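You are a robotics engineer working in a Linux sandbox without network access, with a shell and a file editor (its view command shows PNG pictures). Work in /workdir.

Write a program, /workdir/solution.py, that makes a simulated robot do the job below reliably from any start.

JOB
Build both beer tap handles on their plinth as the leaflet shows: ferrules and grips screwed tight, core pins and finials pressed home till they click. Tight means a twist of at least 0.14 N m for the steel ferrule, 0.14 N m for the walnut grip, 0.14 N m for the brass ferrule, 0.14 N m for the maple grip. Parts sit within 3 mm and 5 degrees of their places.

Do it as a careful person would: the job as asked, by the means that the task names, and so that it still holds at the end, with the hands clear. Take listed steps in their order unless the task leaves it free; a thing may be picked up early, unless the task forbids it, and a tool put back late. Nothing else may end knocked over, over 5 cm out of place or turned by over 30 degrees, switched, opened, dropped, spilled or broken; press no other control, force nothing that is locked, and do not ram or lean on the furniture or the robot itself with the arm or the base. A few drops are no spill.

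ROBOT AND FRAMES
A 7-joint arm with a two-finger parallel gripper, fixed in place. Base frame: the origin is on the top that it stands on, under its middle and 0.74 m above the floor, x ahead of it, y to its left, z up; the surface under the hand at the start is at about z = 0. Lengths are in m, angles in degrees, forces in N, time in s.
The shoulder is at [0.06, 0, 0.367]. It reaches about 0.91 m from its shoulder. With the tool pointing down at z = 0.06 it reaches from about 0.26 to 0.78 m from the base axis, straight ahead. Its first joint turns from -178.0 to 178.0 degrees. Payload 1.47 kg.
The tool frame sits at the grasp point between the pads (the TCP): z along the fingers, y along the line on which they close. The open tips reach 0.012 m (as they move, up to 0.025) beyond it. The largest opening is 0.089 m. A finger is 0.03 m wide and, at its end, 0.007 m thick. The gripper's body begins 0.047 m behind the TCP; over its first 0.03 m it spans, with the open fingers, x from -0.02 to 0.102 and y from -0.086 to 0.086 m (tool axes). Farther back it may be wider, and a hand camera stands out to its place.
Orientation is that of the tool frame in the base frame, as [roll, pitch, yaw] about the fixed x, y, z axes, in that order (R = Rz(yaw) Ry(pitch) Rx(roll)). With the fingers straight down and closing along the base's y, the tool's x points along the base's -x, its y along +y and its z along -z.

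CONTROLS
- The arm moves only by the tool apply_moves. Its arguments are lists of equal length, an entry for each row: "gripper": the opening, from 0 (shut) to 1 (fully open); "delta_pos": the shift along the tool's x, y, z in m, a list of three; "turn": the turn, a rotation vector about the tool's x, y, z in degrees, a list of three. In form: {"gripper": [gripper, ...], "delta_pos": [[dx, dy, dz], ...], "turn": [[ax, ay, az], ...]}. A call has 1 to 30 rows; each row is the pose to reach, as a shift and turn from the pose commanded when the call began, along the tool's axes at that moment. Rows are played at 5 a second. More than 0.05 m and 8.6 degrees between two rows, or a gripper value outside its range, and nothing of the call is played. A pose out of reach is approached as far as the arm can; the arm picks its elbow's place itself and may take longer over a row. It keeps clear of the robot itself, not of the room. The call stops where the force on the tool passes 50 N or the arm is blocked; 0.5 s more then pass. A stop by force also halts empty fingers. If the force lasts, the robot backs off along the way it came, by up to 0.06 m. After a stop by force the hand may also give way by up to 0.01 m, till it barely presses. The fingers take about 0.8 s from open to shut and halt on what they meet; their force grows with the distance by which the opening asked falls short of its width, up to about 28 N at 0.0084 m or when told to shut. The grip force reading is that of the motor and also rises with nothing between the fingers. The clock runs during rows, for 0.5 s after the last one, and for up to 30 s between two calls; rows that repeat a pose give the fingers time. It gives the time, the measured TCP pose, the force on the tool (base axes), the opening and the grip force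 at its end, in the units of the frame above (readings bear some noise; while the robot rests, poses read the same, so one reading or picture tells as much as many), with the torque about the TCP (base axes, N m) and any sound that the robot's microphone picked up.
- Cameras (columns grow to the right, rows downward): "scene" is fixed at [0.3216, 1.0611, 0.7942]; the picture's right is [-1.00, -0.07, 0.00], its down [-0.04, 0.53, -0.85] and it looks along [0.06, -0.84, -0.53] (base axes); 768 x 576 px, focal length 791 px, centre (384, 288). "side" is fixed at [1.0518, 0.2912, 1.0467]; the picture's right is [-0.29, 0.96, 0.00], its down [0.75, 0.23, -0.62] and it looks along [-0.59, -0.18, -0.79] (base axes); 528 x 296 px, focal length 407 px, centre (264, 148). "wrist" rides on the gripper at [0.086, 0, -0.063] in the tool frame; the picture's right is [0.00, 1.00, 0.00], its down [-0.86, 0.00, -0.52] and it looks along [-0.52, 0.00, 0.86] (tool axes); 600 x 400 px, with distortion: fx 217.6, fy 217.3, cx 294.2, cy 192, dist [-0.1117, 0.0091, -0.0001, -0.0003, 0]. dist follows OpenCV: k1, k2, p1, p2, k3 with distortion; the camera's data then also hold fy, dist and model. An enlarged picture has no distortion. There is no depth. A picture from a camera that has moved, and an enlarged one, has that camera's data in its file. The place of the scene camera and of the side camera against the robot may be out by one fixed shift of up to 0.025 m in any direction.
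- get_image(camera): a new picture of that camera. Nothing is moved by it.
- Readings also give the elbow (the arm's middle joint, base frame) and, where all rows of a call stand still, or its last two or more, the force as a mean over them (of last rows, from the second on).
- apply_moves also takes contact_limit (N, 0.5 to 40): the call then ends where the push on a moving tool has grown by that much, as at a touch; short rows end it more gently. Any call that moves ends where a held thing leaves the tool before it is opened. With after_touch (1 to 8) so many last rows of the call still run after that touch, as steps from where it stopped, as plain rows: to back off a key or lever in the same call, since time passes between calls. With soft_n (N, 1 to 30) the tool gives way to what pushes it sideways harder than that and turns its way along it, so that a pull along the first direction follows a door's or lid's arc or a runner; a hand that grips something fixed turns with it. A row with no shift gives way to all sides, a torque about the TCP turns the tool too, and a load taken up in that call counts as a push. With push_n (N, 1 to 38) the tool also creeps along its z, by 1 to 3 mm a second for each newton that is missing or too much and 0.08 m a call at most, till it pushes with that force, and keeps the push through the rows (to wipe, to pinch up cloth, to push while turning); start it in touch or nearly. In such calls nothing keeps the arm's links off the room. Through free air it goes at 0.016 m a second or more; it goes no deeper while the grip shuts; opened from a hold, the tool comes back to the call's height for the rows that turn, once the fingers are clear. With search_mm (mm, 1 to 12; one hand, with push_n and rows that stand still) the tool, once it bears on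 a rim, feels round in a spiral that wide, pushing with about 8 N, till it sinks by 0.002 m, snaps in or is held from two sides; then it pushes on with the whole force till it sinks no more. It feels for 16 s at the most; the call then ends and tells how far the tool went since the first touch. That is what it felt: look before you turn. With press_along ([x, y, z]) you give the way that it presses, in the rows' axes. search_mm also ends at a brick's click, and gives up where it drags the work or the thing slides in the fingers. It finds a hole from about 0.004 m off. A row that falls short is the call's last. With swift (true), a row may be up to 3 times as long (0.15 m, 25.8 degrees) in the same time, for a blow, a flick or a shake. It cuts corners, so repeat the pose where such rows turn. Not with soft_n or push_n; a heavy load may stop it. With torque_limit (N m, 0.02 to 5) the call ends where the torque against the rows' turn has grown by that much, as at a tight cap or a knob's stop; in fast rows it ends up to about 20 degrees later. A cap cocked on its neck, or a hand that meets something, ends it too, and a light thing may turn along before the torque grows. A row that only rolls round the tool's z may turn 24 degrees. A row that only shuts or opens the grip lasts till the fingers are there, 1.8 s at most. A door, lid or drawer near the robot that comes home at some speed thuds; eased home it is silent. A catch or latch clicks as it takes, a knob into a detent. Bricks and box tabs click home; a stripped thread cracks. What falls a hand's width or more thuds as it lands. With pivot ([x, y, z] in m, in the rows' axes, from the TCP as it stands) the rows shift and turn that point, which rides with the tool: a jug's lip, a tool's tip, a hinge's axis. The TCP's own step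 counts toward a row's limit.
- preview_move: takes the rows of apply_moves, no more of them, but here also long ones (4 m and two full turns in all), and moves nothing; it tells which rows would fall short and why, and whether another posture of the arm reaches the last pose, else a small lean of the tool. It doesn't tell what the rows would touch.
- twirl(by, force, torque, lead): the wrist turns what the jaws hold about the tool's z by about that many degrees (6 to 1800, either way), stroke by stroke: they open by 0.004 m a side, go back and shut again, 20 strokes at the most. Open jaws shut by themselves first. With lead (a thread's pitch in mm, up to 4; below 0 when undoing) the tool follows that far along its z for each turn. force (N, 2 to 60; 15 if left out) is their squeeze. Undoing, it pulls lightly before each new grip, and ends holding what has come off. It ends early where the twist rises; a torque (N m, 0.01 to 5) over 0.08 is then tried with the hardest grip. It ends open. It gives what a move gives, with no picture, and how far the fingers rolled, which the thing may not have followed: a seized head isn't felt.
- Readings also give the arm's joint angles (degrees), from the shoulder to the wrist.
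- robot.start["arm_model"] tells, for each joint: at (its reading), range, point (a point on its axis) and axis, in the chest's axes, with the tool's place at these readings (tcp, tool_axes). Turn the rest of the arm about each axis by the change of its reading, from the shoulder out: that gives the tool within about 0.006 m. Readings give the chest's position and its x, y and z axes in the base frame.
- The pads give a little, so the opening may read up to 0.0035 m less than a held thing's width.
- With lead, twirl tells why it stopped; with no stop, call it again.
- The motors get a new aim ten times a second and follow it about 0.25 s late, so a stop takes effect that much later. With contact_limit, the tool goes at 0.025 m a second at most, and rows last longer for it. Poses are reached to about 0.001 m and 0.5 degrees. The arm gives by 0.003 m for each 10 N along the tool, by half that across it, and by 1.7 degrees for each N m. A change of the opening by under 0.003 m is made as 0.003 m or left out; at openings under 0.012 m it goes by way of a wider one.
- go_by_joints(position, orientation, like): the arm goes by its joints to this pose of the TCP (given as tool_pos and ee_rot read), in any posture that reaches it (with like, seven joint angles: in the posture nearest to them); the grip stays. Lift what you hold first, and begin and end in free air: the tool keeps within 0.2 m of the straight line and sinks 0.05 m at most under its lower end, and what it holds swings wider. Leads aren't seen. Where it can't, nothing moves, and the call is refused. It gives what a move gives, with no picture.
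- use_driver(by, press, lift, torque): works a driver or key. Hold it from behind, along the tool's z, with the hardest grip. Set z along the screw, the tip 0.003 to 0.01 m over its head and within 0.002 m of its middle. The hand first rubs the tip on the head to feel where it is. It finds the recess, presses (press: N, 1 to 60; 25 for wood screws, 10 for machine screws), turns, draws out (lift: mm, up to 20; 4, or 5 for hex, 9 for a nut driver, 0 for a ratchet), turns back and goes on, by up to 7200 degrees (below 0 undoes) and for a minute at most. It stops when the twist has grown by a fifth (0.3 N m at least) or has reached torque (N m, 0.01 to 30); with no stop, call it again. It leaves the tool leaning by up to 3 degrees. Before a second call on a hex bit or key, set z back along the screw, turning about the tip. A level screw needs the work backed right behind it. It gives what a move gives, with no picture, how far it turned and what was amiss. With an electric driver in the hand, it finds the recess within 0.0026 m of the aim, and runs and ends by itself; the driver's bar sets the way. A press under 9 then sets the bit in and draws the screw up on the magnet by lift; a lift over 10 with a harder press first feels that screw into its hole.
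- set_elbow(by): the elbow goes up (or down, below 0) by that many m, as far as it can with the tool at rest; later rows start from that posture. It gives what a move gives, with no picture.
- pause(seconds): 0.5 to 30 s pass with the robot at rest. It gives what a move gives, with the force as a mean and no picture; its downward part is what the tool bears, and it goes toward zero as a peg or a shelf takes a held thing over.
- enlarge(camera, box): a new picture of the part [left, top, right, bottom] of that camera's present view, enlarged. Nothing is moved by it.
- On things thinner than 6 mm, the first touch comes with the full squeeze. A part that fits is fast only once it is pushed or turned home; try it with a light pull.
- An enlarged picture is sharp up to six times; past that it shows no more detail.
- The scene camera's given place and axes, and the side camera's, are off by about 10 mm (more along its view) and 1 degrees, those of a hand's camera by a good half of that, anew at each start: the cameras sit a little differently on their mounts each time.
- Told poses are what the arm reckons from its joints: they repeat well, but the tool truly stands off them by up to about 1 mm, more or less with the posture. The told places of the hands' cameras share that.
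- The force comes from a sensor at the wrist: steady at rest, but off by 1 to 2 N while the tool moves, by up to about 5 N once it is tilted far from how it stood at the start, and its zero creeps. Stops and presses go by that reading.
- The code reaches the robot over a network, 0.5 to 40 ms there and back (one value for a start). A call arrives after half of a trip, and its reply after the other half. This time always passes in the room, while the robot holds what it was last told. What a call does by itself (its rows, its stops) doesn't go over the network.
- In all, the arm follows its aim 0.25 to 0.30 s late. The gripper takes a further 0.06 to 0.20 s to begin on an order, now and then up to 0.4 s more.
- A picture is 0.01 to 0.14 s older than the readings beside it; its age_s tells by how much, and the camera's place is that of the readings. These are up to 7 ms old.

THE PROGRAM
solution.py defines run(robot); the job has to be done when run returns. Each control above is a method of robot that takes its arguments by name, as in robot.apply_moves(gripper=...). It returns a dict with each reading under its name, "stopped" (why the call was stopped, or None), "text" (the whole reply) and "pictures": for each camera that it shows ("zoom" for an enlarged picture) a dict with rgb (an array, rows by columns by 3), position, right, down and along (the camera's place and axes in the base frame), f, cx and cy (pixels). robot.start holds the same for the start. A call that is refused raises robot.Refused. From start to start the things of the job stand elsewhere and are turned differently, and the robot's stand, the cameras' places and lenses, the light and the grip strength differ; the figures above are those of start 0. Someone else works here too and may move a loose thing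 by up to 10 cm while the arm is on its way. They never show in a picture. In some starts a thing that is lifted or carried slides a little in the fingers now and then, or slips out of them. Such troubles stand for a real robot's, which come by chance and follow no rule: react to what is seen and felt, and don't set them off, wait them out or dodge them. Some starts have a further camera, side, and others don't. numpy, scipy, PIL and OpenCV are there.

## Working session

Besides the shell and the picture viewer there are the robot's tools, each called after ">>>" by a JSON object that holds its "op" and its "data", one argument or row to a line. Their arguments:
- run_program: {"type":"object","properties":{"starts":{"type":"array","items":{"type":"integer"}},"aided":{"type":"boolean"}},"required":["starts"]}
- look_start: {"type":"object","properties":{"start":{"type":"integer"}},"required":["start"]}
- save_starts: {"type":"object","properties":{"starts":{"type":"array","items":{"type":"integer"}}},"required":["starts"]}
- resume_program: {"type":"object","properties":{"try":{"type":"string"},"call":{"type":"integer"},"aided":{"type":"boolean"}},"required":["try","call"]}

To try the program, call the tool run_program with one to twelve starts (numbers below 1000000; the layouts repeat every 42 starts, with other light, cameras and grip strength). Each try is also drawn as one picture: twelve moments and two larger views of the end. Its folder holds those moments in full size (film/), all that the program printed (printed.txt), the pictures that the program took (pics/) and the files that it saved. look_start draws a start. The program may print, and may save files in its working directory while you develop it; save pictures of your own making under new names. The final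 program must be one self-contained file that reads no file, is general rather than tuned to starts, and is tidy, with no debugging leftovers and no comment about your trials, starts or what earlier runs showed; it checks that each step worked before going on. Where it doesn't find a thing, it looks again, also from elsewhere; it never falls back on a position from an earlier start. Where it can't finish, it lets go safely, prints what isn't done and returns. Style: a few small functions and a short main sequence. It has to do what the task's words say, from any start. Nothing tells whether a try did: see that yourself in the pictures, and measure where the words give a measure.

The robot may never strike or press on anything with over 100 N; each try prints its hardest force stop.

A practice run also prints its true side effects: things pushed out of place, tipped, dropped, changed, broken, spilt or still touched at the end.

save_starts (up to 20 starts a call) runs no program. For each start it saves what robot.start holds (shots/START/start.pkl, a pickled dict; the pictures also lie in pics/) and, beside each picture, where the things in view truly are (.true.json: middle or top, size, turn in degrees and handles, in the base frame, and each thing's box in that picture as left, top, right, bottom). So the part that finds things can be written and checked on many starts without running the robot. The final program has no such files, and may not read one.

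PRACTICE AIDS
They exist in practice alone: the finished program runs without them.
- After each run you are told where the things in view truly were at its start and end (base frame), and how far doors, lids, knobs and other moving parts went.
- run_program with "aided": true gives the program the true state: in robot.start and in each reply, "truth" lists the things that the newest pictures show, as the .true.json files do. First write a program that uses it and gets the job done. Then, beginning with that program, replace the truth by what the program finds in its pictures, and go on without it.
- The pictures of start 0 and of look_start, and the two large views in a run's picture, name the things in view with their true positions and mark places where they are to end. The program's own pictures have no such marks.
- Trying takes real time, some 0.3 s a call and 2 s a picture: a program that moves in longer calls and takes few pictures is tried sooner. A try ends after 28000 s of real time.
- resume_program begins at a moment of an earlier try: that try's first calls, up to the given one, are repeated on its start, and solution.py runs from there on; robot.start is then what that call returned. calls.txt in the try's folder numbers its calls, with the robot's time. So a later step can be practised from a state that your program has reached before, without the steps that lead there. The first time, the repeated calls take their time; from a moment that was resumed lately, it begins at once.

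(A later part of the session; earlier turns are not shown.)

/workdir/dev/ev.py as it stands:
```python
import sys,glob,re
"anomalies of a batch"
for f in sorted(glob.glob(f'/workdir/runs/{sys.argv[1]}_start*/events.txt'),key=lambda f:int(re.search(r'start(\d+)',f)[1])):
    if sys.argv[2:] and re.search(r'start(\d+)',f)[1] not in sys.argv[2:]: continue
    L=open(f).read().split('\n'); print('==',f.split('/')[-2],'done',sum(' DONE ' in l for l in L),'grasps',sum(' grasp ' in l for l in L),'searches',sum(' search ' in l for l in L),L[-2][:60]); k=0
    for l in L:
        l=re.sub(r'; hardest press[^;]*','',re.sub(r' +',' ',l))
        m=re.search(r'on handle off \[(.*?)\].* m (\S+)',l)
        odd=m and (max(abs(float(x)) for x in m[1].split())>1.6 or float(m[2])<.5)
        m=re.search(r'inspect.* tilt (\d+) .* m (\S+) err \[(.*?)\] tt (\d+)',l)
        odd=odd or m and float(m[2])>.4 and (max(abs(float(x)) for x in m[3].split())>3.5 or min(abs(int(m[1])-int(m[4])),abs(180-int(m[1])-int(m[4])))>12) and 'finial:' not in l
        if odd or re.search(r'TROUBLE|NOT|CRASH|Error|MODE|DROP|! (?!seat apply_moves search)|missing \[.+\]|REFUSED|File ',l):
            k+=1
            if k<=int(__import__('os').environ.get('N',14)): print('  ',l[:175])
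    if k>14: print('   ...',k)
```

```bash
cd /workdir && cat src/k_grasp.py src/l_build.py
```

```text
# ---------------------------------------------------------------- taking a part and setting it down

SPARE, HOVER, LIFT = 0.016, 0.045, 0.03
Hold = collections.namedtuple("Hold", "held opening width fits")


def pitch_of(held):
    """The tilt of the hand at which the held thing is upright."""
    return np.degrees(np.arctan2(held.axis[0], -held.axis[2]))


def setting_down(held, width):
    """Cost, tilt of the hand and height of the TCP with which to let go of a part: upright if possible, else lying."""
    shape, tilts = held.shape, np.arange(-25, 66, 2.5)
    rotations, boxes = down(0, tilts), hand_boxes(width + SPARE, width)
    leans = angle(rotations @ held.axis, Z)
    leans = np.minimum(leans, 180 - leans) if shape.two_faced else leans
    touching = shape.rest(rotations @ held.rotation) - rotations[:, 2] @ held.place
    lowest = 0.002 - np.min(rotations[:, 2] @ box_corners(boxes).T - np.repeat(boxes[:, 6], 8), axis=1)
    toppled = 4 + abs(leans - (100 if shape is BALL else 90)) / 15
    costs = np.where(leans < shape.lean, (leans / (shape.lean + 1)) ** 2, toppled) + (tilts / 100) ** 2
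    costs += np.maximum(lowest - touching, 0) / 0.003
    best = costs.argmin()
    return costs[best], tilts[best], max(touching[best], lowest[best])


@functools.cache
def holds(name, upright):
    """For each attitude of the part in the hand, the ways to hold it so, with their costs."""
    shape, found = PARTS[name].shape, []
    grips = [(down(0, pitch).T, 2 * shape.radius, shape.waist, pitch) for pitch in np.arange(-180, 180, 7.5)]
    grips.append((down(0, 90).T, 2 * shape.radius, 0, 90) if shape is PIN else (turn(X, 90), shape.length, 0, 90))
    for attitude, width, waist, pitch in grips:
        fits = -15 <= pitch < 90 if shape is PIN else upright and -15 <= pitch <= 30
        ways = []
        for aside, deep in grid(span(0.008, 0.004), [0.013, 0.009, 0.006, 0.003, 0, -0.002]):
            place = np.array([aside, 0, tip_reach(width) - deep]) - waist * attitude[:, 2]
            held = Thing(name, shape, place, attitude)
            if -0.033 < held.at(shape.point)[:, 2].min() < tip_reach(width) - 0.0045:
                cost = abs(pitch) / 30 if fits else 1 + setting_down(held, width)[0]
                cost += 50 * abs(aside) + 0.008 / (deep + 0.003) - 0.3
                ways += [(cost + 30 * (SPARE - spare), Hold(held, width + spare, width, fits)) for spare in (SPARE, 0.008)]
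        found.append((attitude, ways))
    return found


def awkwardness(place, rotation):
    lean, roll = lean_and_roll(place, rotation)
    return (norm(lean) / 90) ** 2 + 0.7 * (roll / 180) ** 2 + 3 * rotation[2, 1] ** 2


def grasp_frames(thing):
    """Frames of the part to plan in: with either end up if both will do, and as if upright if it only leans."""
    tilt = angle(thing.axis, Z)
    frame = turn(Z, heading(thing.axis)) @ turn(Y, tilt)
    for frame in [frame, frame @ turn(X, 180)][:1 + (thing.shape.two_faced and thing.shape is not PIN)]:
        tilt = angle(frame[:, 2], Z)
        yield frame, tilt < 8, 0
        if 8 <= tilt < 35:
            yield np.eye(3), False, 2


def grasps(job, thing):
    """Routes to grip the part and lift it, the best first."""
    room, routes = job.room(thing.name), []
    for (frame, upright, doubt), spin in itertools.product(grasp_frames(thing), turn(Z, np.arange(0, 360, 12))):
        for attitude, ways in holds(thing.name, upright):
            rotation = frame @ spin @ attitude.T
            if rotation[2, 2] < -0.42 and rotation[2, 0] > -0.6 and abs(rotation[2, 1]) < 0.65:
                extra, path = doubt + awkwardness(thing.place, rotation), (-HOVER * rotation[:, 2], 0, LIFT * Z)
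                for cost, hold in ways:
                    place = thing.place - rotation @ hold.held.place
                    routes.append(Route(cost + extra, [(place + shift, rotation) for shift in path], hold))
    return by_cost(routes, lambda route: crowding(room, route.poses, hand_boxes(*route.choice[1:3]), 0.007)
                   + sum(alike(route.poses[1], pose) for pose in job.missed))


def still_there(job, thing):
    """Whether a picture from where the hand is shows the part as it was measured."""
    seen = Thing(thing.name, thing.shape, thing.place, thing.rotation, STANDING[:2])
    fit([seen], [job.arm.picture(thing.place, 0.02 + thing.shape.length / 2)], [3, 3, 2, 2, 1.5, 1.5, 1])
    return seen.score > 0.25 and norm(seen.place - thing.place) < 0.003


def close_on(job, pose, hold):
    """Feel down to the pose, shut the fingers and check that they have the part."""
    arm, start = job.arm, job.arm.pose
    arm.grip(hold.opening)
    arm.move(*pose, step=0.003, contact_limit=4)
    if norm(arm.place - pose[0]) < 0.004:
        arm.grip(0)
    if arm.opening > 0 or not -0.005 < arm.width - hold.width < 0.003:
        arm.grip(hold.opening)
        arm.move(*start, step=0.02)
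        raise Trouble("the fingers did not get it")
    job.held = copy.copy(hold.held)
    job.held.place = job.held.place + (pose[0] - arm.place) @ arm.rotation * [1, 0, 1]


def drags(job, thing):
    """Routes for shut fingertips to come down on the part and draw it toward open ground, the best first."""
    room, shape, routes = job.room(thing.name), thing.shape, []
    around = room.points[room.points[:, 2] > thing.place[2] - shape.rest(thing.rotation) + 0.004]
    ends = thing.at(np.outer([-1, 1], Z) * max(shape.length / 2 - shape.radius, 0))
    top = thing.place + shape.rest(-thing.rotation) * Z
    for way in level(np.arange(0, 360, 20)):
        clear = [min(segment_distance(around, *ends + far * way).min(), room.wall_gap(ends + far * way))
                 for far in (0.007, 0.015, 0.03, 0.045)]
        cost = -200 * min(clear) - 50 * np.mean(clear) + 10 * abs(polar(top + 0.045 * way)[1] - 0.45)
        for roll, tilt, side in grid(span(150, 30), (-20, 0, 20, 40), (-20, 0, 20)):
            rotation = down(polar(top)[0] + roll, tilt) @ turn(X, side)
            poses = [(top - tip_reach(0) * rotation[:, 2] + shift, rotation) for shift in (0.03 * Z, 0, 0.045 * way)]
            routes.append(Route(cost + 3 * awkwardness(top, rotation), poses))
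    return by_cost(routes, lambda route: crowding(room, route.poses, hand_boxes(0, 0), 0.005))


def drag(job, thing):
    """Draw a part out from where the fingers cannot get round it."""
    arm = job.arm
    arm.grip(0)
    _, (above, (start, rotation), (end, _)), _ = enter(job, drags(job, thing))
    job.left_at[thing.name] = job.things.pop(thing.name).place + 0.7 * (end - start)
    arm.move(start - 0.004 * Z, step=0.002, contact_limit=3)
    arm.move(arm.place + end - start, step=0.003, push_n=5, press_along=(-Z @ rotation).tolist())
    arm.move(arm.place + 0.04 * Z, step=0.01)


def take(job, name):
    """Pick the part up; returns whether it is held so that it can be fitted."""
    arm, doubted = job.arm, []
    for _ in range(4):
        thing = find(job, name)
        if thing.shape is BALL:
            thing = job.things[name] = turned_ball(job, thing)
        if thing.shape is PIN and (job.foot_at - thing.place) @ thing.axis > 0:
            thing.rotation = thing.rotation @ turn(X, 180)
        arm.opening = 2 * thing.shape.radius + SPARE
        try:
            _, (hover, grasp, lifted), hold = enter(job, grasps(job, thing))
        except Trouble:
            drag(job, thing)
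            continue
        job.left_at[name] = job.things.pop(name).place
        if still_there(job, thing) or any(norm(thing.place - place) < 0.003 for place in doubted):
            job.missed.append(grasp)
            close_on(job, grasp, hold)
            job.missed.clear()
            arm.follow(line(arm.pose, lifted, 0.01) + line(lifted, (hover[0] + LIFT * Z, hover[1]), 0.025))
            return hold.fits
        doubted.append(thing.place)
    raise Trouble("it could not be picked up")


def let_go(job):
    """Open the fingers and lift them clear; note where the part and its foot are to be expected if it is loose."""
    arm, held = job.arm, job.held
    if held is not None:
        job.left_at[held.name] = np.minimum(arm.place + arm.rotation @ held.place, [9, 9, 0.025])
        job.foot_at = (arm.came_from + arm.rotation @ held.at(-held.shape.length / 2 * Z)) * [1, 1, 0]
    job.held = None
    arm.grip(min(arm.width + SPARE, OPEN))
    arm.move(arm.place + 0.06 * Z, step=0.02)


def free_spots(job, room):
    """Places on the bare bench with their costs: best in easy reach, far from things, walls and the mast."""
    spots = job.things["plinth"].at(grid(span(0.45, 0.03), np.arange(-0.27, 0.22, 0.03), [0]))
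    bearings, radii = heading((spots - SHOULDER).T), norm((spots - SHOULDER)[:, :2], axis=1)
    clear = cKDTree(room.points[:, :2]).query(spots[:, :2])[0]
    walls = np.array([room.wall_gap(spot[None]) for spot in spots])
    costs = 3 * abs(radii - 0.45) - 10 * np.minimum(clear, 0.13) - 10 * np.minimum(walls, 0.28)
    costs += 2.5 * norm(spots - job.arm.place, axis=1) + 2 * (bearings > MAST_SIDE) + job.chance.uniform(0, 0.3, len(spots))
    good = (radii > 0.3) & (radii < 0.62) & (clear > 0.055)
    return zip(spots[good], costs[good])


def set_down(job):
    """Put the held part on a free spot, upright if the grip allows."""
    arm, room, held, routes = job.arm, job.room(), job.held, []
    _, tilt, height = setting_down(held, arm.width)
    boxes = hand_boxes(arm.width + SPARE, arm.width)
    for (spot, cost), roll in itertools.product(free_spots(job, room), span(120, 30)):
        rotation = down(polar(spot)[0] + roll, tilt)
        place = spot - rotation @ held.place * [1, 1, 0] + height * Z
        cost += ((abs(roll) - abs(tilt)) / 120) ** 2 - (rotation @ held.axis) @ level(polar(spot)[0])
        routes.append(Route(cost, [(place + 0.035 * Z, rotation), (place, rotation)]))
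    route = enter(job, by_cost(routes, lambda route: crowding(room, route.poses, boxes, 0.02)))
    arm.move(route.poses[1][0] - MM * Z, step=0.002, contact_limit=3)
    let_go(job)


# ---------------------------------------------------------------- fitting a part to its handle

TWIST = 0.22


def on_axis(job, part, foot):
    """Where the part's middle is when its foot is at this height on the handle."""
    return job.studs[part.handle] + (foot + part.shape.length / 2) * Z


def below(job, part):
    return [PARTS[name] for name in job.mounted if PARTS[name].handle == part.handle]


def handle_top(job, part):
    return max([STUD_TOP] + [other.home + other.shape.length for other in below(job, part)])


def holding_at(job, part, held, foot, yaw):
    """The tool pose that has the held part upright on the handle's axis, its foot at this height."""
    rotation = down(yaw, pitch_of(held))
    return on_axis(job, part, foot) - rotation @ held.place, rotation


def foot_of(arm, held):
    return (arm.place + arm.rotation @ held.place)[2] - held.shape.length / 2


def enter_handle(job, part, held, feet):
    """Go to the first of these heights over the handle, turned so that there is room at all of them; returns the yaw."""
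    room = job.room(part.name, "plinth", *(other.name for other in below(job, part)))
    boxes, bearing = hand_boxes(2 * part.shape.radius + SPARE, 2 * part.shape.radius), polar(job.studs[part.handle])[0]
    routes = [Route((roll / 150) ** 2, [holding_at(job, part, held, foot, bearing + roll) for foot in feet], bearing + roll)
              for roll in span(165, 15)]
    return enter(job, by_cost(routes, lambda route: crowding(room, route.poses, boxes, 0.02))).choice


def hover_height(job, part):
    """A height for the part's foot that clears the handle even if the part has slid in the fingers."""
    return handle_top(job, part) + 0.016 + part.shape.length / 3


def goes_on(job, part, yaw):
    """Lower the part onto the handle's top, feeling round for the fit; returns whether it went on."""
    arm, top = job.arm, handle_top(job, part)
    arm.move(*holding_at(job, part, job.held, top - 0.007, yaw), step=0.0015, contact_limit=3)
    if -0.004 < foot_of(arm, job.held) - top < 0.005:
        arm.follow([arm.pose] * 2, push_n=4, search_mm=5, press_along=(-Z @ arm.rotation).tolist())
    return foot_of(arm, job.held) < top - 0.003


def touch_off(job, part, yaw):
    """Feel how far the part has slid in the fingers, by setting it on the handle's top a little to the side."""
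    arm, held, top = job.arm, job.held, handle_top(job, part)
    above, rotation = holding_at(job, part, held, hover_height(job, part), yaw)
    aside = 0.008 * rotation[:, 1]
    arm.follow(line(arm.pose, (above, rotation), 0.005) + [(above + aside, rotation)] * 2)
    arm.move(holding_at(job, part, held, top - 0.006, yaw)[0] + aside, rotation, step=0.0013, contact_limit=3)
    held.place = held.place + (top - foot_of(arm, held)) * Z @ rotation
    arm.follow([(arm.place + 0.008 * Z, rotation)] * 2 + [holding_at(job, part, held, top + 0.008, yaw)])


def seat(job, part):
    """Thread the held part onto the stud or pin, or into the bore, and lower it as far as it slides."""
    arm, top = job.arm, handle_top(job, part)
    rests = part.home + part.travel
    lowest = max(rests, top - 0.042 - job.held.place[2] - part.shape.length / 2)
    yaw = enter_handle(job, part, job.held, [hover_height(job, part), lowest])
    if not goes_on(job, part, yaw):
        touch_off(job, part, yaw)
        if not goes_on(job, part, yaw):
            raise Trouble("it does not go on")
    job.things[part.name] = Thing(part.name, part.shape, on_axis(job, part, rests), np.eye(3))
    arm.move(*holding_at(job, part, job.held, foot_of(arm, job.held), yaw))
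    arm.move(*holding_at(job, part, job.held, lowest, yaw), step=0.002 if lowest > top - 0.02 else 0.004, contact_limit=4)


def regrip(job, part, foot, aside=0):
    """Grip the part that is on the handle, with the fingers round the handle's axis or that far aside."""
    shape = part.shape
    width, deep = 2 * shape.radius, min(0.013, shape.waist + shape.length / 2 - 0.004)
    held = Thing(part.name, shape, (tip_reach(width) - deep + shape.waist) * Z, down(0).T)
    job.arm.opening = width + SPARE
    yaw = enter_handle(job, part, held, [max(foot + HOVER, handle_top(job, part) + 0.01), foot])
    place, rotation = holding_at(job, part, held, foot, yaw)
    close_on(job, (place + aside, rotation), Hold(held, width + SPARE, width, True))


def screw(job, part):
    """Turn the gripped part till the twist is well over what counts as tight."""
    arm = job.arm
    job.held = None
    for _ in range(4):
        stopped = arm.call("twirl", by=1800, force=15, torque=TWIST, lead=1.5)["stopped"]
        arm.opening = arm.width
        if stopped:
            break
    if "twist" not in str(stopped):
        raise Trouble("it does not come tight")


def push_down(job, part, held):
    """Push the part down in small steps, each put back on the handle's axis, till it clicks; then ease off."""
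    arm, push = job.arm, 0
    yaw, idle = heading(arm.rotation[:, 1]) + 90, arm.state["force"][2]

    def step(rise):
        return arm.move(*holding_at(job, part, held, foot_of(arm, held) + rise, yaw))["force"][2] - idle

    for _ in range(20):
        if not arm.clicks and push < 30 and foot_of(arm, held) > part.home - 0.004:
            push = step(-1.2 * MM)
    for _ in range(8):
        if push > 1.5:
            push = step(min(0.3 * push, 2) * MM)
    step(0)


def press(job, part):
    """Push the part home as it is gripped; if it slides in the fingers, push on its top with them shut."""
    arm = job.arm
    push_down(job, part, job.held)
    if not arm.clicks:
        let_go(job)
        arm.grip(0)
        under = Thing(part.name, part.shape, (tip_reach(0) + part.shape.length / 2) * Z, down(0).T)
        yaw = enter_handle(job, part, under, [part.home + part.travel + 0.02, part.home])
        arm.move(*holding_at(job, part, under, part.home, yaw), step=0.002, contact_limit=3)
        push_down(job, part, under)
    if not arm.clicks:
        raise Trouble("it did not click")


def seen_on_handle(job, part, lean):
    """The part as pictures show it on the handle, or None."""
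    home, shape = on_axis(job, part, part.home), PIN_TIP if part.shape is PIN else part.shape
    views = look(job, home, 0.03 + part.shape.length / 2, 3, home[2] + 0.25, lean)
    rises = np.arange(-0.002, handle_top(job, part) - part.home + 0.003, 0.0015)
    places = home - shape.rest(np.eye(3)) * Z + grid(span(0.0045, 0.0015), span(0.0045, 0.0015), rises)
    rotation, place = best_poses(shape, views, [np.eye(3)], places, MM)[0]
    thing = measured(Thing(part.name, shape, place, rotation, STANDING), views)
    thing.shape = part.shape
    thing.merit = merit(job, thing, views)
    return thing if thing.merit > 0.35 else None


def fetch(job, part):
    """End with the part in the hand, its foot pointing away from it; a lying part is stood up first."""
    for _ in range(6):
        if take(job, part.name):
            return
        set_down(job)
    raise Trouble("it does not stand up")


def fasten(job, part):
    if part.fixing == "screw":
        screw(job, part)
    elif part.fixing == "press":
        press(job, part)
    job.fastened.add(part.name)


def free_hand(job, part):
    """After trouble: set down a part that is still carried, and let go of one that is on the handle."""
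    if job.held is not None and job.arm.width > 0.003 and not job.arm.slipped and part.name not in job.things:
        with contextlib.suppress(Trouble):
            return set_down(job)
        with contextlib.suppress(Trouble):
            job.arm.move(job.arm.place * [1, 1, 0], step=0.004, contact_limit=3)
    let_go(job)


def put_on(job, part):
    """Bring the part from the bench onto its handle; it ends gripped so that it can be fastened."""
    job.fastened.discard(part.name)
    fetch(job, part)
    job.arm.clicks = 0
    seat(job, part)
    if part.fixing == "screw" or part.fixing and abs(pitch_of(job.held)) > 31:
        let_go(job)
        regrip(job, part, part.home + part.travel)


def mount(job, part):
    """Put the part on its handle, and go on till pictures show it in its place."""
    seen = None
    for tolerance in [0.003] + [0.004] * 7:
        try:
            if seen:
                regrip(job, part, seen.place[2] - part.shape.length / 2)
            else:
                put_on(job, part)
            fasten(job, part)
            let_go(job)
        except Trouble as trouble:
            print(f"{part.name}: {trouble}; trying again")
            free_hand(job, part)
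        expected = part.name in job.things and norm((job.things[part.name].place - job.studs[part.handle])[:2]) < 0.01
        seen = seen_on_handle(job, part, 35) or expected and seen_on_handle(job, part, 22)
        if seen:
            job.things[part.name] = seen
            if part.name in job.fastened and norm(seen.place - on_axis(job, part, part.home)) < tolerance:
                return job.mounted.append(part.name)
        elif part.name in job.things:
            job.left_at[part.name] = np.minimum(job.things.pop(part.name).place, [9, 9, 0.025])
    raise Trouble(f"the {part.name} could not be fitted")


def straighten(job, finial):
    """A pin can rock in its bore: draw a leaning handle's finial, and the stack with it, onto the axis."""
    for _ in range(2):
        aside = (job.things[finial.name].place - job.studs[finial.handle]) * [1, 1, 0]
        if norm(aside) < 0.0013:
            return
        with contextlib.suppress(Trouble):
            regrip(job, finial, finial.home, aside)
            job.arm.move(job.arm.place - aside)
        let_go(job)
        job.things[finial.name] = seen_on_handle(job, finial, 35) or job.things[finial.name]


def grasp_cost(job, thing):
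    return next(grasps(job, thing), Route(np.inf, None)).cost


def bring_out(job, part):
    for _ in range(3):
        try:
            take(job, part.name)
            set_down(job)
            return find(job, part.name)
        except Trouble:
            free_hand(job, part)


def make_room(job):
    """Move those parts into the open that the growing handles would shut in before their turn comes."""
    built = {}
    for name, part in PARTS.items():
        thing, later = job.things.get(name), copy.copy(job)
        later.things = job.things | built
        built[name] = Thing(name, part.shape, on_axis(job, part, part.home), np.eye(3))
        if thing and name not in job.mounted and (cost := grasp_cost(later, thing)) > 3 and cost > grasp_cost(job, thing) + 2:
            bring_out(job, part)


def run(robot):
    job = Job(robot)
    try:
        overview, views = find_plinth(job)
        find_fixtures(job, overview + views)
        calibrate(job, views)
        tell_studs(job, views)
        find_all(job)
        for part in PARTS.values():
            if part.name == "walnut grip":
                make_room(job)
            mount(job, part)
        for name in ("steel finial", "brass finial"):
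            straighten(job, PARTS[name])
        print("Both tap handles are built.")
    except (Trouble, robot.Refused) as trouble:
        print(f"Stopped: {trouble}. Not done:", ", ".join(name for name in PARTS if name not in job.mounted))
    with contextlib.suppress(Trouble):
        job.arm.move(*raised(job.arm.pose, 0.35))
```

>>> {"op": "run_program", "data": {
  "starts": [4,19,20,24,25,26,29],
  "aided": true
}}

```text
start 4: the program ran to its end; ended at 1759 s after 852 calls; force stops 0; side effects: none; picture: runs/034_start4/film.png
truly, at the start (base frame, m): red collar middle [0.419, 0.107, 0.019], turned -165.0 degrees; white collar middle [0.344, 0.049, 0.006], turned -84.0 degrees; wooden barrel middle [0.339, -0.219, 0.021], turned 41.0 degrees; black collar middle [0.148, -0.387, 0.017], turned 99.0 degrees; blue collar middle [0.465, -0.103, 0.006], turned 61.0 degrees; wooden hop cone middle [0.267, -0.026, 0.021], turned -45.0 degrees; steel ferrule middle [0.614, 0.023, 0.027], turned -20.0 degrees; walnut grip middle [0.482, 0.053, 0.029], turned -41.0 degrees; steel core pin middle [0.569, 0.003, 0.063], turned 45.0 degrees; steel finial middle [0.617, 0.107, 0.015], turned 6.0 degrees; brass ferrule middle [0.41, 0.003, 0.013], turned -155.0 degrees; maple grip middle [0.066, -0.316, 0.015], turned 166.0 degrees; brass core pin middle [0.211, -0.344, 0.063], turned 33.0 degrees; brass finial middle [0.079, -0.208, 0.028], turned 33.0 degrees; barrel handle rack middle [0.5, 0.073, 0.02], turned -135.0 degrees; tap handle leaflet middle [0.542, -0.266, 0.133], turned -137.0 degrees
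truly, at the end (base frame, m): red collar middle [0.381, -0.053, 0.116], turned 175.0 degrees; white collar middle [0.381, -0.053, 0.17], turned -105.0 degrees; wooden barrel middle [0.381, -0.053, 0.143], turned 67.0 degrees; black collar middle [0.307, -0.127, 0.116], turned -147.0 degrees; blue collar middle [0.308, -0.126, 0.17], turned 46.0 degrees; wooden hop cone middle [0.308, -0.126, 0.143], turned -97.0 degrees; steel ferrule middle [0.381, -0.053, 0.043], turned 125.0 degrees; walnut grip middle [0.381, -0.053, 0.079], turned 66.0 degrees; steel core pin middle [0.381, -0.053, 0.141], turned 35.0 degrees; steel finial middle [0.381, -0.053, 0.191], turned -15.0 degrees; brass ferrule middle [0.308, -0.127, 0.043], turned -176.0 degrees; maple grip middle [0.308, -0.127, 0.079], turned 161.0 degrees; brass finial middle [0.307, -0.126, 0.193], turned 108.0 degrees; hop handle rack middle [0.157, -0.262, 0.02], turned -147.0 degrees; tap handle leaflet middle [0.542, -0.266, 0.133], turned -137.0 degrees
Both tap handles are built.

start 19: the program ran to its end; ended at 1558 s after 766 calls; force stops 0; side effects: none; picture: runs/034_start19/film.png
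truly, at the start (base frame, m): red collar middle [0.378, 0.312, 0.006], turned -138.0 degrees; white collar middle [0.261, 0.605, 0.006], turned 116.0 degrees; wooden barrel middle [0.246, 0.336, 0.021], turned -106.0 degrees; black collar middle [0.37, 0.149, 0.006], turned 97.0 degrees; blue collar middle [0.432, 0.155, 0.006], turned 73.0 degrees; wooden hop cone middle [0.243, 0.176, 0.021], turned 66.0 degrees; steel ferrule middle [0.132, 0.555, 0.013], turned 125.0 degrees; walnut grip middle [0.11, 0.261, 0.016], turned 150.0 degrees; steel core pin middle [0.37, 0.491, 0.063], turned 88.0 degrees; steel finial middle [0.435, 0.3, 0.015], turned -171.0 degrees; brass ferrule middle [0.386, 0.223, 0.013], turned 3.0 degrees; maple grip middle [0.402, -0.029, 0.03], turned -142.0 degrees; brass core pin middle [0.422, 0.034, 0.063], turned 87.0 degrees; brass finial middle [0.369, 0.07, 0.028], turned -143.0 degrees; tap handle leaflet middle [0.576, 0.28, 0.133], turned -90.0 degrees; hop handle rack middle [0.324, 0.039, 0.02], turned -93.0 degrees
truly, at the end (base frame, m): red collar middle [0.307, 0.332, 0.116], turned -91.0 degrees; white collar middle [0.307, 0.332, 0.17], turned 98.0 degrees; wooden barrel middle [0.307, 0.332, 0.143], turned 128.0 degrees; black collar middle [0.307, 0.228, 0.116], turned 60.0 degrees; blue collar middle [0.307, 0.227, 0.17], turned 45.0 degrees; wooden hop cone middle [0.307, 0.228, 0.143], turned 120.0 degrees; steel ferrule middle [0.307, 0.332, 0.043], turned 131.0 degrees; walnut grip middle [0.307, 0.332, 0.079], turned 49.0 degrees; steel core pin middle [0.307, 0.332, 0.141], turned 82.0 degrees; steel finial middle [0.307, 0.332, 0.191], turned 169.0 degrees; brass ferrule middle [0.307, 0.228, 0.043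], turned 137.0 degrees; maple grip middle [0.307, 0.228, 0.079], turned 134.0 degrees; brass finial middle [0.307, 0.227, 0.193], turned -113.0 degrees; tap handle leaflet middle [0.576, 0.28, 0.133], turned -90.0 degrees; hop handle rack middle [0.324, 0.039, 0.02], turned -93.0 degrees
blue collar: it slipped; trying again
Both tap handles are built.

start 20: the program ran to its end; ended at 1704 s after 946 calls; force stops 0; side effects: none; picture: runs/034_start20/film.png
truly, at the start (base frame, m): red collar middle [0.214, 0.618, 0.006], turned 161.0 degrees; white collar middle [0.197, 0.269, 0.006], turned 48.0 degrees; wooden barrel middle [0.312, 0.463, 0.035], turned 78.0 degrees; black collar middle [0.363, -0.089, 0.006], turned -71.0 degrees; blue collar middle [0.439, 0.349, 0.006], turned -2.0 degrees; wooden hop cone middle [0.466, -0.007, 0.021], turned -52.0 degrees; steel ferrule middle [0.133, 0.518, 0.013], turned 56.0 degrees; walnut grip middle [0.448, 0.259, 0.016], turned 4.0 degrees; steel core pin middle [0.372, 0.477, 0.063], turned 87.0 degrees; steel finial middle [0.449, 0.531, 0.015], turned -161.0 degrees; brass ferrule middle [0.217, 0.183, 0.013], turned 176.0 degrees; maple grip middle [0.366, 0.186, 0.015], turned -20.0 degrees; brass core pin middle [0.42, 0.059, 0.063], turned 85.0 degrees; brass finial middle [0.236, -0.064, 0.016], turned 10.0 degrees; hop handle rack middle [0.322, 0.068, 0.02], turned -95.0 degrees; tap handle leaflet middle [0.584, 0.255, 0.133], turned -90.0 degrees
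truly, at the end (base frame, m): red collar middle [0.307, 0.332, 0.116], turned 142.0 degrees; white collar middle [0.307, 0.332, 0.17], turned 41.0 degrees; wooden barrel middle [0.307, 0.332, 0.143], turned 83.0 degrees; black collar middle [0.307, 0.228, 0.116], turned -15.0 degrees; blue collar middle [0.307, 0.228, 0.17], turned -31.0 degrees; wooden hop cone middle [0.307, 0.229, 0.143], turned -8.0 degrees; steel ferrule middle [0.307, 0.332, 0.043], turned -88.0 degrees; walnut grip middle [0.307, 0.332, 0.079], turned -46.0 degrees; steel core pin middle [0.307, 0.332, 0.141], turned 84.0 degrees; steel finial middle [0.307, 0.333, 0.191], turned -155.0 degrees; brass ferrule middle [0.307, 0.228, 0.043], turned 165.0 degrees; maple grip middle [0.307, 0.228, 0.079], turned 45.0 degrees; brass core pin middle [0.307, 0.228, 0.141], turned 120.0 degrees; brass finial middle [0.307, 0.228, 0.193], turned 58.0 degrees; barrel handle rack middle [0.275, 0.482, 0.02], turned -93.0 degrees
brass ferrule: it slipped; trying again
brass ferrule: it slipped; trying again
Both tap handles are built.

start 24: the program ran to its end; ended at 1501 s after 739 calls; force stops 0; side effects: none; picture: runs/034_start24/film.png
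truly, at the start (base frame, m): red collar middle [0.278, 0.475, 0.02], turned -18.0 degrees; white collar middle [0.115, 0.489, 0.014], turned 84.0 degrees; wooden barrel middle [0.318, 0.668, 0.021], turned -172.0 degrees; black collar middle [0.36, 0.01, 0.02], turned 47.0 degrees; blue collar middle [0.44, 0.155, 0.006], turned -77.0 degrees; wooden hop cone middle [0.366, 0.117, 0.035], turned 135.0 degrees; steel ferrule middle [0.2, 0.41, 0.013], turned 92.0 degrees; walnut grip middle [0.417, 0.302, 0.016], turned -52.0 degrees; steel core pin middle [0.344, 0.522, 0.063], turned 89.0 degrees; steel finial middle [0.407, 0.409, 0.015], turned -131.0 degrees; brass ferrule middle [0.354, -0.063, 0.013], turned 94.0 degrees; maple grip middle [0.262, 0.161, 0.015], turned 54.0 degrees; brass core pin middle [0.35, 0.058, 0.063], turned 82.0 degrees; brass finial middle [0.141, 0.316, 0.016], turned 129.0 degrees; barrel handle rack middle [0.246, 0.524, 0.02], turned -91.0 degrees
truly, at the end (base frame, m): red collar middle [0.307, 0.332, 0.116], turned -22.0 degrees; white collar middle [0.306, 0.332, 0.17], turned 131.0 degrees; wooden barrel middle [0.306, 0.332, 0.143], turned 170.0 degrees; black collar middle [0.307, 0.228, 0.116], turned 152.0 degrees; blue collar middle [0.306, 0.228, 0.17], turned -163.0 degrees; wooden hop cone middle [0.307, 0.228, 0.143], turned 161.0 degrees; steel ferrule middle [0.307, 0.332, 0.043], turned 145.0 degrees; walnut grip middle [0.307, 0.332, 0.079], turned 151.0 degrees; steel finial middle [0.306, 0.332, 0.191], turned -126.0 degrees; brass ferrule middle [0.307, 0.228, 0.043], turned 157.0 degrees; maple grip middle [0.307, 0.228, 0.079], turned -161.0 degrees; brass finial middle [0.306, 0.227, 0.193],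 turned 100.0 degrees; tap handle leaflet middle [0.576, 0.28, 0.133], turned -90.0 degrees; hop handle rack middle [0.253, 0.072, 0.02], turned -98.0 degrees
Both tap handles are built.

start 25: the program ran to its end; ended at 1465 s after 737 calls; force stops 0; side effects: none; picture: runs/034_start25/film.png
truly, at the start (base frame, m): red collar middle [0.616, -0.343, 0.006], turned 113.0 degrees; white collar middle [0.528, -0.111, 0.006], turned -169.0 degrees; wooden barrel middle [0.391, -0.22, 0.021], turned 141.0 degrees; black collar middle [0.199, -0.246, 0.006], turned 134.0 degrees; blue collar middle [0.392, -0.399, 0.006], turned -74.0 degrees; wooden hop cone middle [0.184, -0.43, 0.021], turned 5.0 degrees; steel ferrule middle [0.622, -0.267, 0.013], turned -53.0 degrees; walnut grip middle [0.221, -0.367, 0.015], turned -71.0 degrees; steel core pin middle [0.505, -0.4, 0.063], turned 0.0 degrees; steel finial middle [0.495, -0.29, 0.029], turned 170.0 degrees; brass ferrule middle [-0.043, -0.276, 0.013], turned -160.0 degrees; maple grip middle [-0.119, -0.468, 0.016], turned -133.0 degrees; brass core pin middle [0.065, -0.428, 0.063], turned 0.0 degrees; brass finial middle [0.301, -0.125, 0.016], turned -143.0 degrees; tap handle leaflet middle [0.28, -0.576, 0.133], turned 180.0 degrees; barrel handle rack middle [0.505, -0.302, 0.02], turned 180.0 degrees
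truly, at the end (base frame, m): red collar middle [0.332, -0.307, 0.116], turned 85.0 degrees; white collar middle [0.332, -0.307, 0.17], turned 154.0 degrees; wooden barrel middle [0.332, -0.306, 0.143], turned 141.0 degrees; black collar middle [0.228, -0.307, 0.116], turned -20.0 degrees; blue collar middle [0.228, -0.307, 0.17], turned -109.0 degrees; wooden hop cone middle [0.227, -0.307, 0.143], turned -13.0 degrees; steel ferrule middle [0.332, -0.307, 0.043], turned 69.0 degrees; walnut grip middle [0.332, -0.307, 0.079], turned 94.0 degrees; steel core pin middle [0.332, -0.307, 0.141], turned -13.0 degrees; steel finial middle [0.332, -0.307, 0.191], turned 157.0 degrees; brass ferrule middle [0.228, -0.307, 0.043], turned 29.0 degrees; maple grip middle [0.228, -0.307, 0.079], turned -91.0 degrees; brass finial middle [0.228, -0.306, 0.193], turned 180.0 degrees; barrel handle rack middle [0.505, -0.302, 0.02], turned -180.0 degrees
Both tap handles are built.

start 26: the program ran to its end; ended at 1764 s after 939 calls; force stops 0; side effects: none; picture: runs/034_start26/film.png
truly, at the start (base frame, m): red collar middle [0.405, 0.285, 0.006], turned 154.0 degrees; white collar middle [0.488, 0.104, 0.006], turned -111.0 degrees; wooden barrel middle [0.304, -0.026, 0.021], turned 111.0 degrees; black collar middle [0.348, -0.121, 0.008], turned 7.0 degrees; blue collar middle [0.385, -0.226, 0.014], turned 33.0 degrees; wooden hop cone middle [0.323, 0.081, 0.021], turned 100.0 degrees; steel ferrule middle [0.422, 0.178, 0.013], turned 104.0 degrees; walnut grip middle [0.58, 0.088, 0.028], turned 167.0 degrees; steel core pin middle [0.64, 0.074, 0.063], turned 45.0 degrees; steel finial middle [0.649, 0.229, 0.015], turned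 79.0 degrees; brass ferrule middle [0.121, -0.222, 0.013], turned 95.0 degrees; maple grip middle [0.443, -0.094, 0.015], turned 95.0 degrees; brass core pin middle [0.322, -0.244, 0.063], turned 45.0 degrees; brass finial middle [0.23, -0.31, 0.016], turned 145.0 degrees; tap handle leaflet middle [0.594, -0.218, 0.133], turned -136.0 degrees; hop handle rack middle [0.252, -0.175, 0.02], turned -135.0 degrees
truly, at the end (base frame, m): red collar middle [0.452, 0.017, 0.116], turned 106.0 degrees; white collar middle [0.451, 0.017, 0.17], turned -157.0 degrees; wooden barrel middle [0.452, 0.017, 0.143], turned -7.0 degrees; black collar middle [0.378, -0.056, 0.116], turned 120.0 degrees; blue collar middle [0.377, -0.056, 0.17], turned -145.0 degrees; wooden hop cone middle [0.378, -0.056, 0.143], turned 79.0 degrees; steel ferrule middle [0.452, 0.018, 0.043], turned 89.0 degrees; walnut grip middle [0.452, 0.018, 0.079], turned 104.0 degrees; steel core pin middle [0.452, 0.017, 0.141], turned 35.0 degrees; steel finial middle [0.452, 0.017, 0.191], turned 57.0 degrees; brass ferrule middle [0.378, -0.056, 0.043], turned 124.0 degrees; maple grip middle [0.378, -0.056, 0.079], turned 57.0 degrees; brass finial middle [0.376, -0.056, 0.193], turned -127.0 degrees; tap handle leaflet middle [0.594, -0.218, 0.133], turned -136.0 degrees; hop handle rack middle [0.252, -0.175, 0.02], turned -135.0 degrees
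steel ferrule: it slipped; trying again
steel ferrule: it slipped; trying again
Both tap handles are built.

start 29: the program ran to its end; ended at 1557 s after 781 calls; force stops 0; side effects: none; picture: runs/034_start29/film.png
truly, at the start (base frame, m): red collar middle [0.456, 0.124, 0.006], turned 32.0 degrees; white collar middle [0.459, -0.116, 0.006], turned 17.0 degrees; wooden barrel middle [0.55, 0.016, 0.02], turned 26.0 degrees; black collar middle [0.256, -0.251, 0.02], turned -135.0 degrees; blue collar middle [0.312, 0.026, 0.006], turned 109.0 degrees; wooden hop cone middle [0.298, -0.05, 0.021], turned -106.0 degrees; steel ferrule middle [0.589, 0.158, 0.027], turned 177.0 degrees; walnut grip middle [0.633, 0.239, 0.026], turned 107.0 degrees; steel core pin middle [0.639, 0.121, 0.063], turned 46.0 degrees; steel finial middle [0.348, 0.184, 0.015], turned -84.0 degrees; brass ferrule middle [0.306, -0.304, 0.016], turned -77.0 degrees; maple grip middle [0.39, -0.217, 0.016], turned -13.0 degrees; brass core pin middle [0.295, -0.264, 0.063], turned 58.0 degrees; brass finial middle [0.219, -0.291, 0.03], turned -132.0 degrees; hop handle rack middle [0.212, -0.213, 0.02], turned -122.0 degrees; tap handle leaflet middle [0.642, -0.158, 0.133], turned -132.0 degrees
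truly, at the end (base frame, m): red collar middle [0.452, 0.017, 0.116], turned 0.0 degrees; white collar middle [0.452, 0.017, 0.17], turned 17.0 degrees; wooden barrel middle [0.452, 0.017, 0.143], turned 104.0 degrees; black collar middle [0.378, -0.056, 0.116], turned -114.0 degrees; blue collar middle [0.378, -0.056, 0.17], turned 98.0 degrees; wooden hop cone middle [0.378, -0.056, 0.143], turned -68.0 degrees; steel ferrule middle [0.452, 0.018, 0.043], turned 107.0 degrees; walnut grip middle [0.452, 0.018, 0.079], turned 84.0 degrees; steel core pin middle [0.452, 0.017, 0.141], turned 51.0 degrees; steel finial middle [0.452, 0.017, 0.191], turned -118.0 degrees; brass ferrule middle [0.378, -0.056, 0.043], turned 74.0 degrees; maple grip middle [0.378, -0.056, 0.079], turned 122.0 degrees; brass finial middle [0.377, -0.056, 0.193], turned -84.0 degrees; tap handle leaflet middle [0.642, -0.158, 0.133], turned -132.0 degrees
walnut grip: it slipped; trying again
Both tap handles are built.
```

```bash
cd /workdir && N=25 python3 dev/ev.py 034; ls runs/034_start4
```

```text
== 034_start4 done 14 grasps 20 searches 2 852 END mem 367 cpu 347 t 1759.2
   201 TROUBLE in enter no way to get the hand there
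   207 DRAGGED NOT graspable brass ferrule at [410.3 3.1 13.5] tilt 90 sc 0.59 m 0.59 err [ 1.3 -1.9 0.5] tt 90 to [ 0.4399 -0.0076 0.0135]
   261 TROUBLE in enter no way to get the hand there
   267 DRAGGED NOT graspable brass ferrule at [409.7 4.6 12.8] tilt 90 sc 0.60 m 0.58 err [-5.3 -3.4 -0.2] tt 90 to [ 0.4393 -0.0062 0.0128]
   555 on handle off [-2.2 0.4 0.7] steel pin at [379. -52.4 141.7] tilt 0 sc 0.49 m 0.64 err [-1. 0.6 -0.3] tt 2
   851 MODE straightened steel finial off [0.1 0.2 0.2]
   851 MODE straightened brass finial off [-0. 0.4 1.3]
== 034_start19 done 14 grasps 20 searches 6 766 END mem 362 cpu 257 t 1557.6
   147 NOT still there steel ferrule
   198 TROUBLE in inspect no place to look from
   509 on handle off [-1.2 -1.8 0. ] brass pin at [306.1 225.4 141. ] tilt 0 sc 0.50 m 0.64 err [ 0.1 -1.6 -1. ] tt 2
   640 ! take apply_moves stopped in row 5: the held thing left the tool
   640 TROUBLE in take it slipped
   648 NOT seen on handle
   765 MODE straightened steel finial off [ 0.5 -0.3 0.2]
   765 MODE straightened brass finial off [-0.1 -1.2 0.2]
== 034_start20 done 14 grasps 23 searches 1 946 END mem 366 cpu 260 t 1704.2
   266 ! take apply_moves stopped in row 5: the held thing left the tool
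   266 TROUBLE in take it slipped
   274 NOT seen on handle
   327 NOT still there brass ferrule
   384 ! set_down go_by_joints stopped: the held thing left the tool
   384 TROUBLE in enter it slipped
   384 TROUBLE in set_down it slipped
   392 NOT seen on handle
   696 on handle off [-1.1 -0.8 1.9] brass pin at [306. 228. 142.9] tilt 0 sc 0.53 m 0.68 err [-0. 0. 0.9] tt 1
   892 on handle off [1. 1.7 0.7] steel finial at [308.2 334.5 191.3] tilt 0 sc 0.82 m 0.81 err [1.2 1.5 0.3] tt 1
   945 MODE straightened steel finial off [0.5 1. 0.7]
   945 MODE straightened brass finial off [0.5 0.1 1. ]
== 034_start24 done 14 grasps 21 searches 4 739 END mem 361 cpu 222 t 1501.4
   444 on handle off [-1.3 -0.9 1.7] steel pin at [304.2 330.6 142.7] tilt 0 sc 0.60 m 0.73 err [-1.8 -1.4 -0.3] tt 1
   653 on handle off [-1.9 -1. 0.8] blue collar at [303.6 226.5 170.8] tilt 0 sc 0.82 m 0.81 err [-1.4 -0.5 0.8] tt 0
   738 on handle off [-0.2 -0.5 1.8] brass finial at [305.3 227. 193.8] tilt 0 sc 0.79 m 0.79 err [-0.7 -0. 0.8] tt 1
   738 MODE straightened steel finial off [-0.5 -0.3 0.8]
   738 MODE straightened brass finial off [-0.2 -0.5 1.8]
== 034_start25 done 14 grasps 20 searches 2 737 END mem 321 cpu 226 t 1464.7
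   736 MODE straightened steel finial off [0.4 0. 0.4]
   736 MODE straightened brass finial off [ 0.4 -0.1 1.6]
== 034_start26 done 14 grasps 26 searches 3 939 END mem 398 cpu 311 t 1764.3
   172 ! take apply_moves stopped in row 6: the held thing left the tool
   172 TROUBLE in take it slipped
   180 NOT seen on handle
   258 ! take apply_moves stopped in row 5: the held thing left the tool
   258 TROUBLE in take it slipped
   266 NOT seen on handle
   500 NOT still there maple grip
   938 MODE straightened steel finial off [ 0.7 -0.1 0.3]
   938 MODE straightened brass finial off [-0.9 0. 1.5]
== 034_start29 done 14 grasps 22 searches 4 781 END mem 362 cpu 220 t 1556.7
   317 ! take apply_moves stopped in row 6: the held thing left the tool
   317 TROUBLE in take it slipped
   325 NOT seen on handle
   483 on handle off [-1.7 -0.8 1.3] steel pin at [448.9 16.4 142.3] tilt 0 sc 0.53 m 0.67 err [-2.1 -0.6 0.3] tt 1
   522 on handle off [-1.9 -0.8 1.5] brass pin at [374.9 -56.9 142.5] tilt 0 sc 0.56 m 0.70 err [-2.1 -0.9 0.5] tt 1
   669 on handle off [-1.2 -1.9 0.1] white collar at [449.4 15.3 170.1] tilt 0 sc 0.77 m 0.76 err [-1.6 -0.7 0.1] tt 0
   780 MODE straightened steel finial off [ 0.7 -0.5 0.6]
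   780 MODE straightened brass finial off [-0.7 -0.5 0.6]
calls.txt
events.txt
film
film.png
log.txt
pics
pics.pkl
printed.txt
solution.py
```

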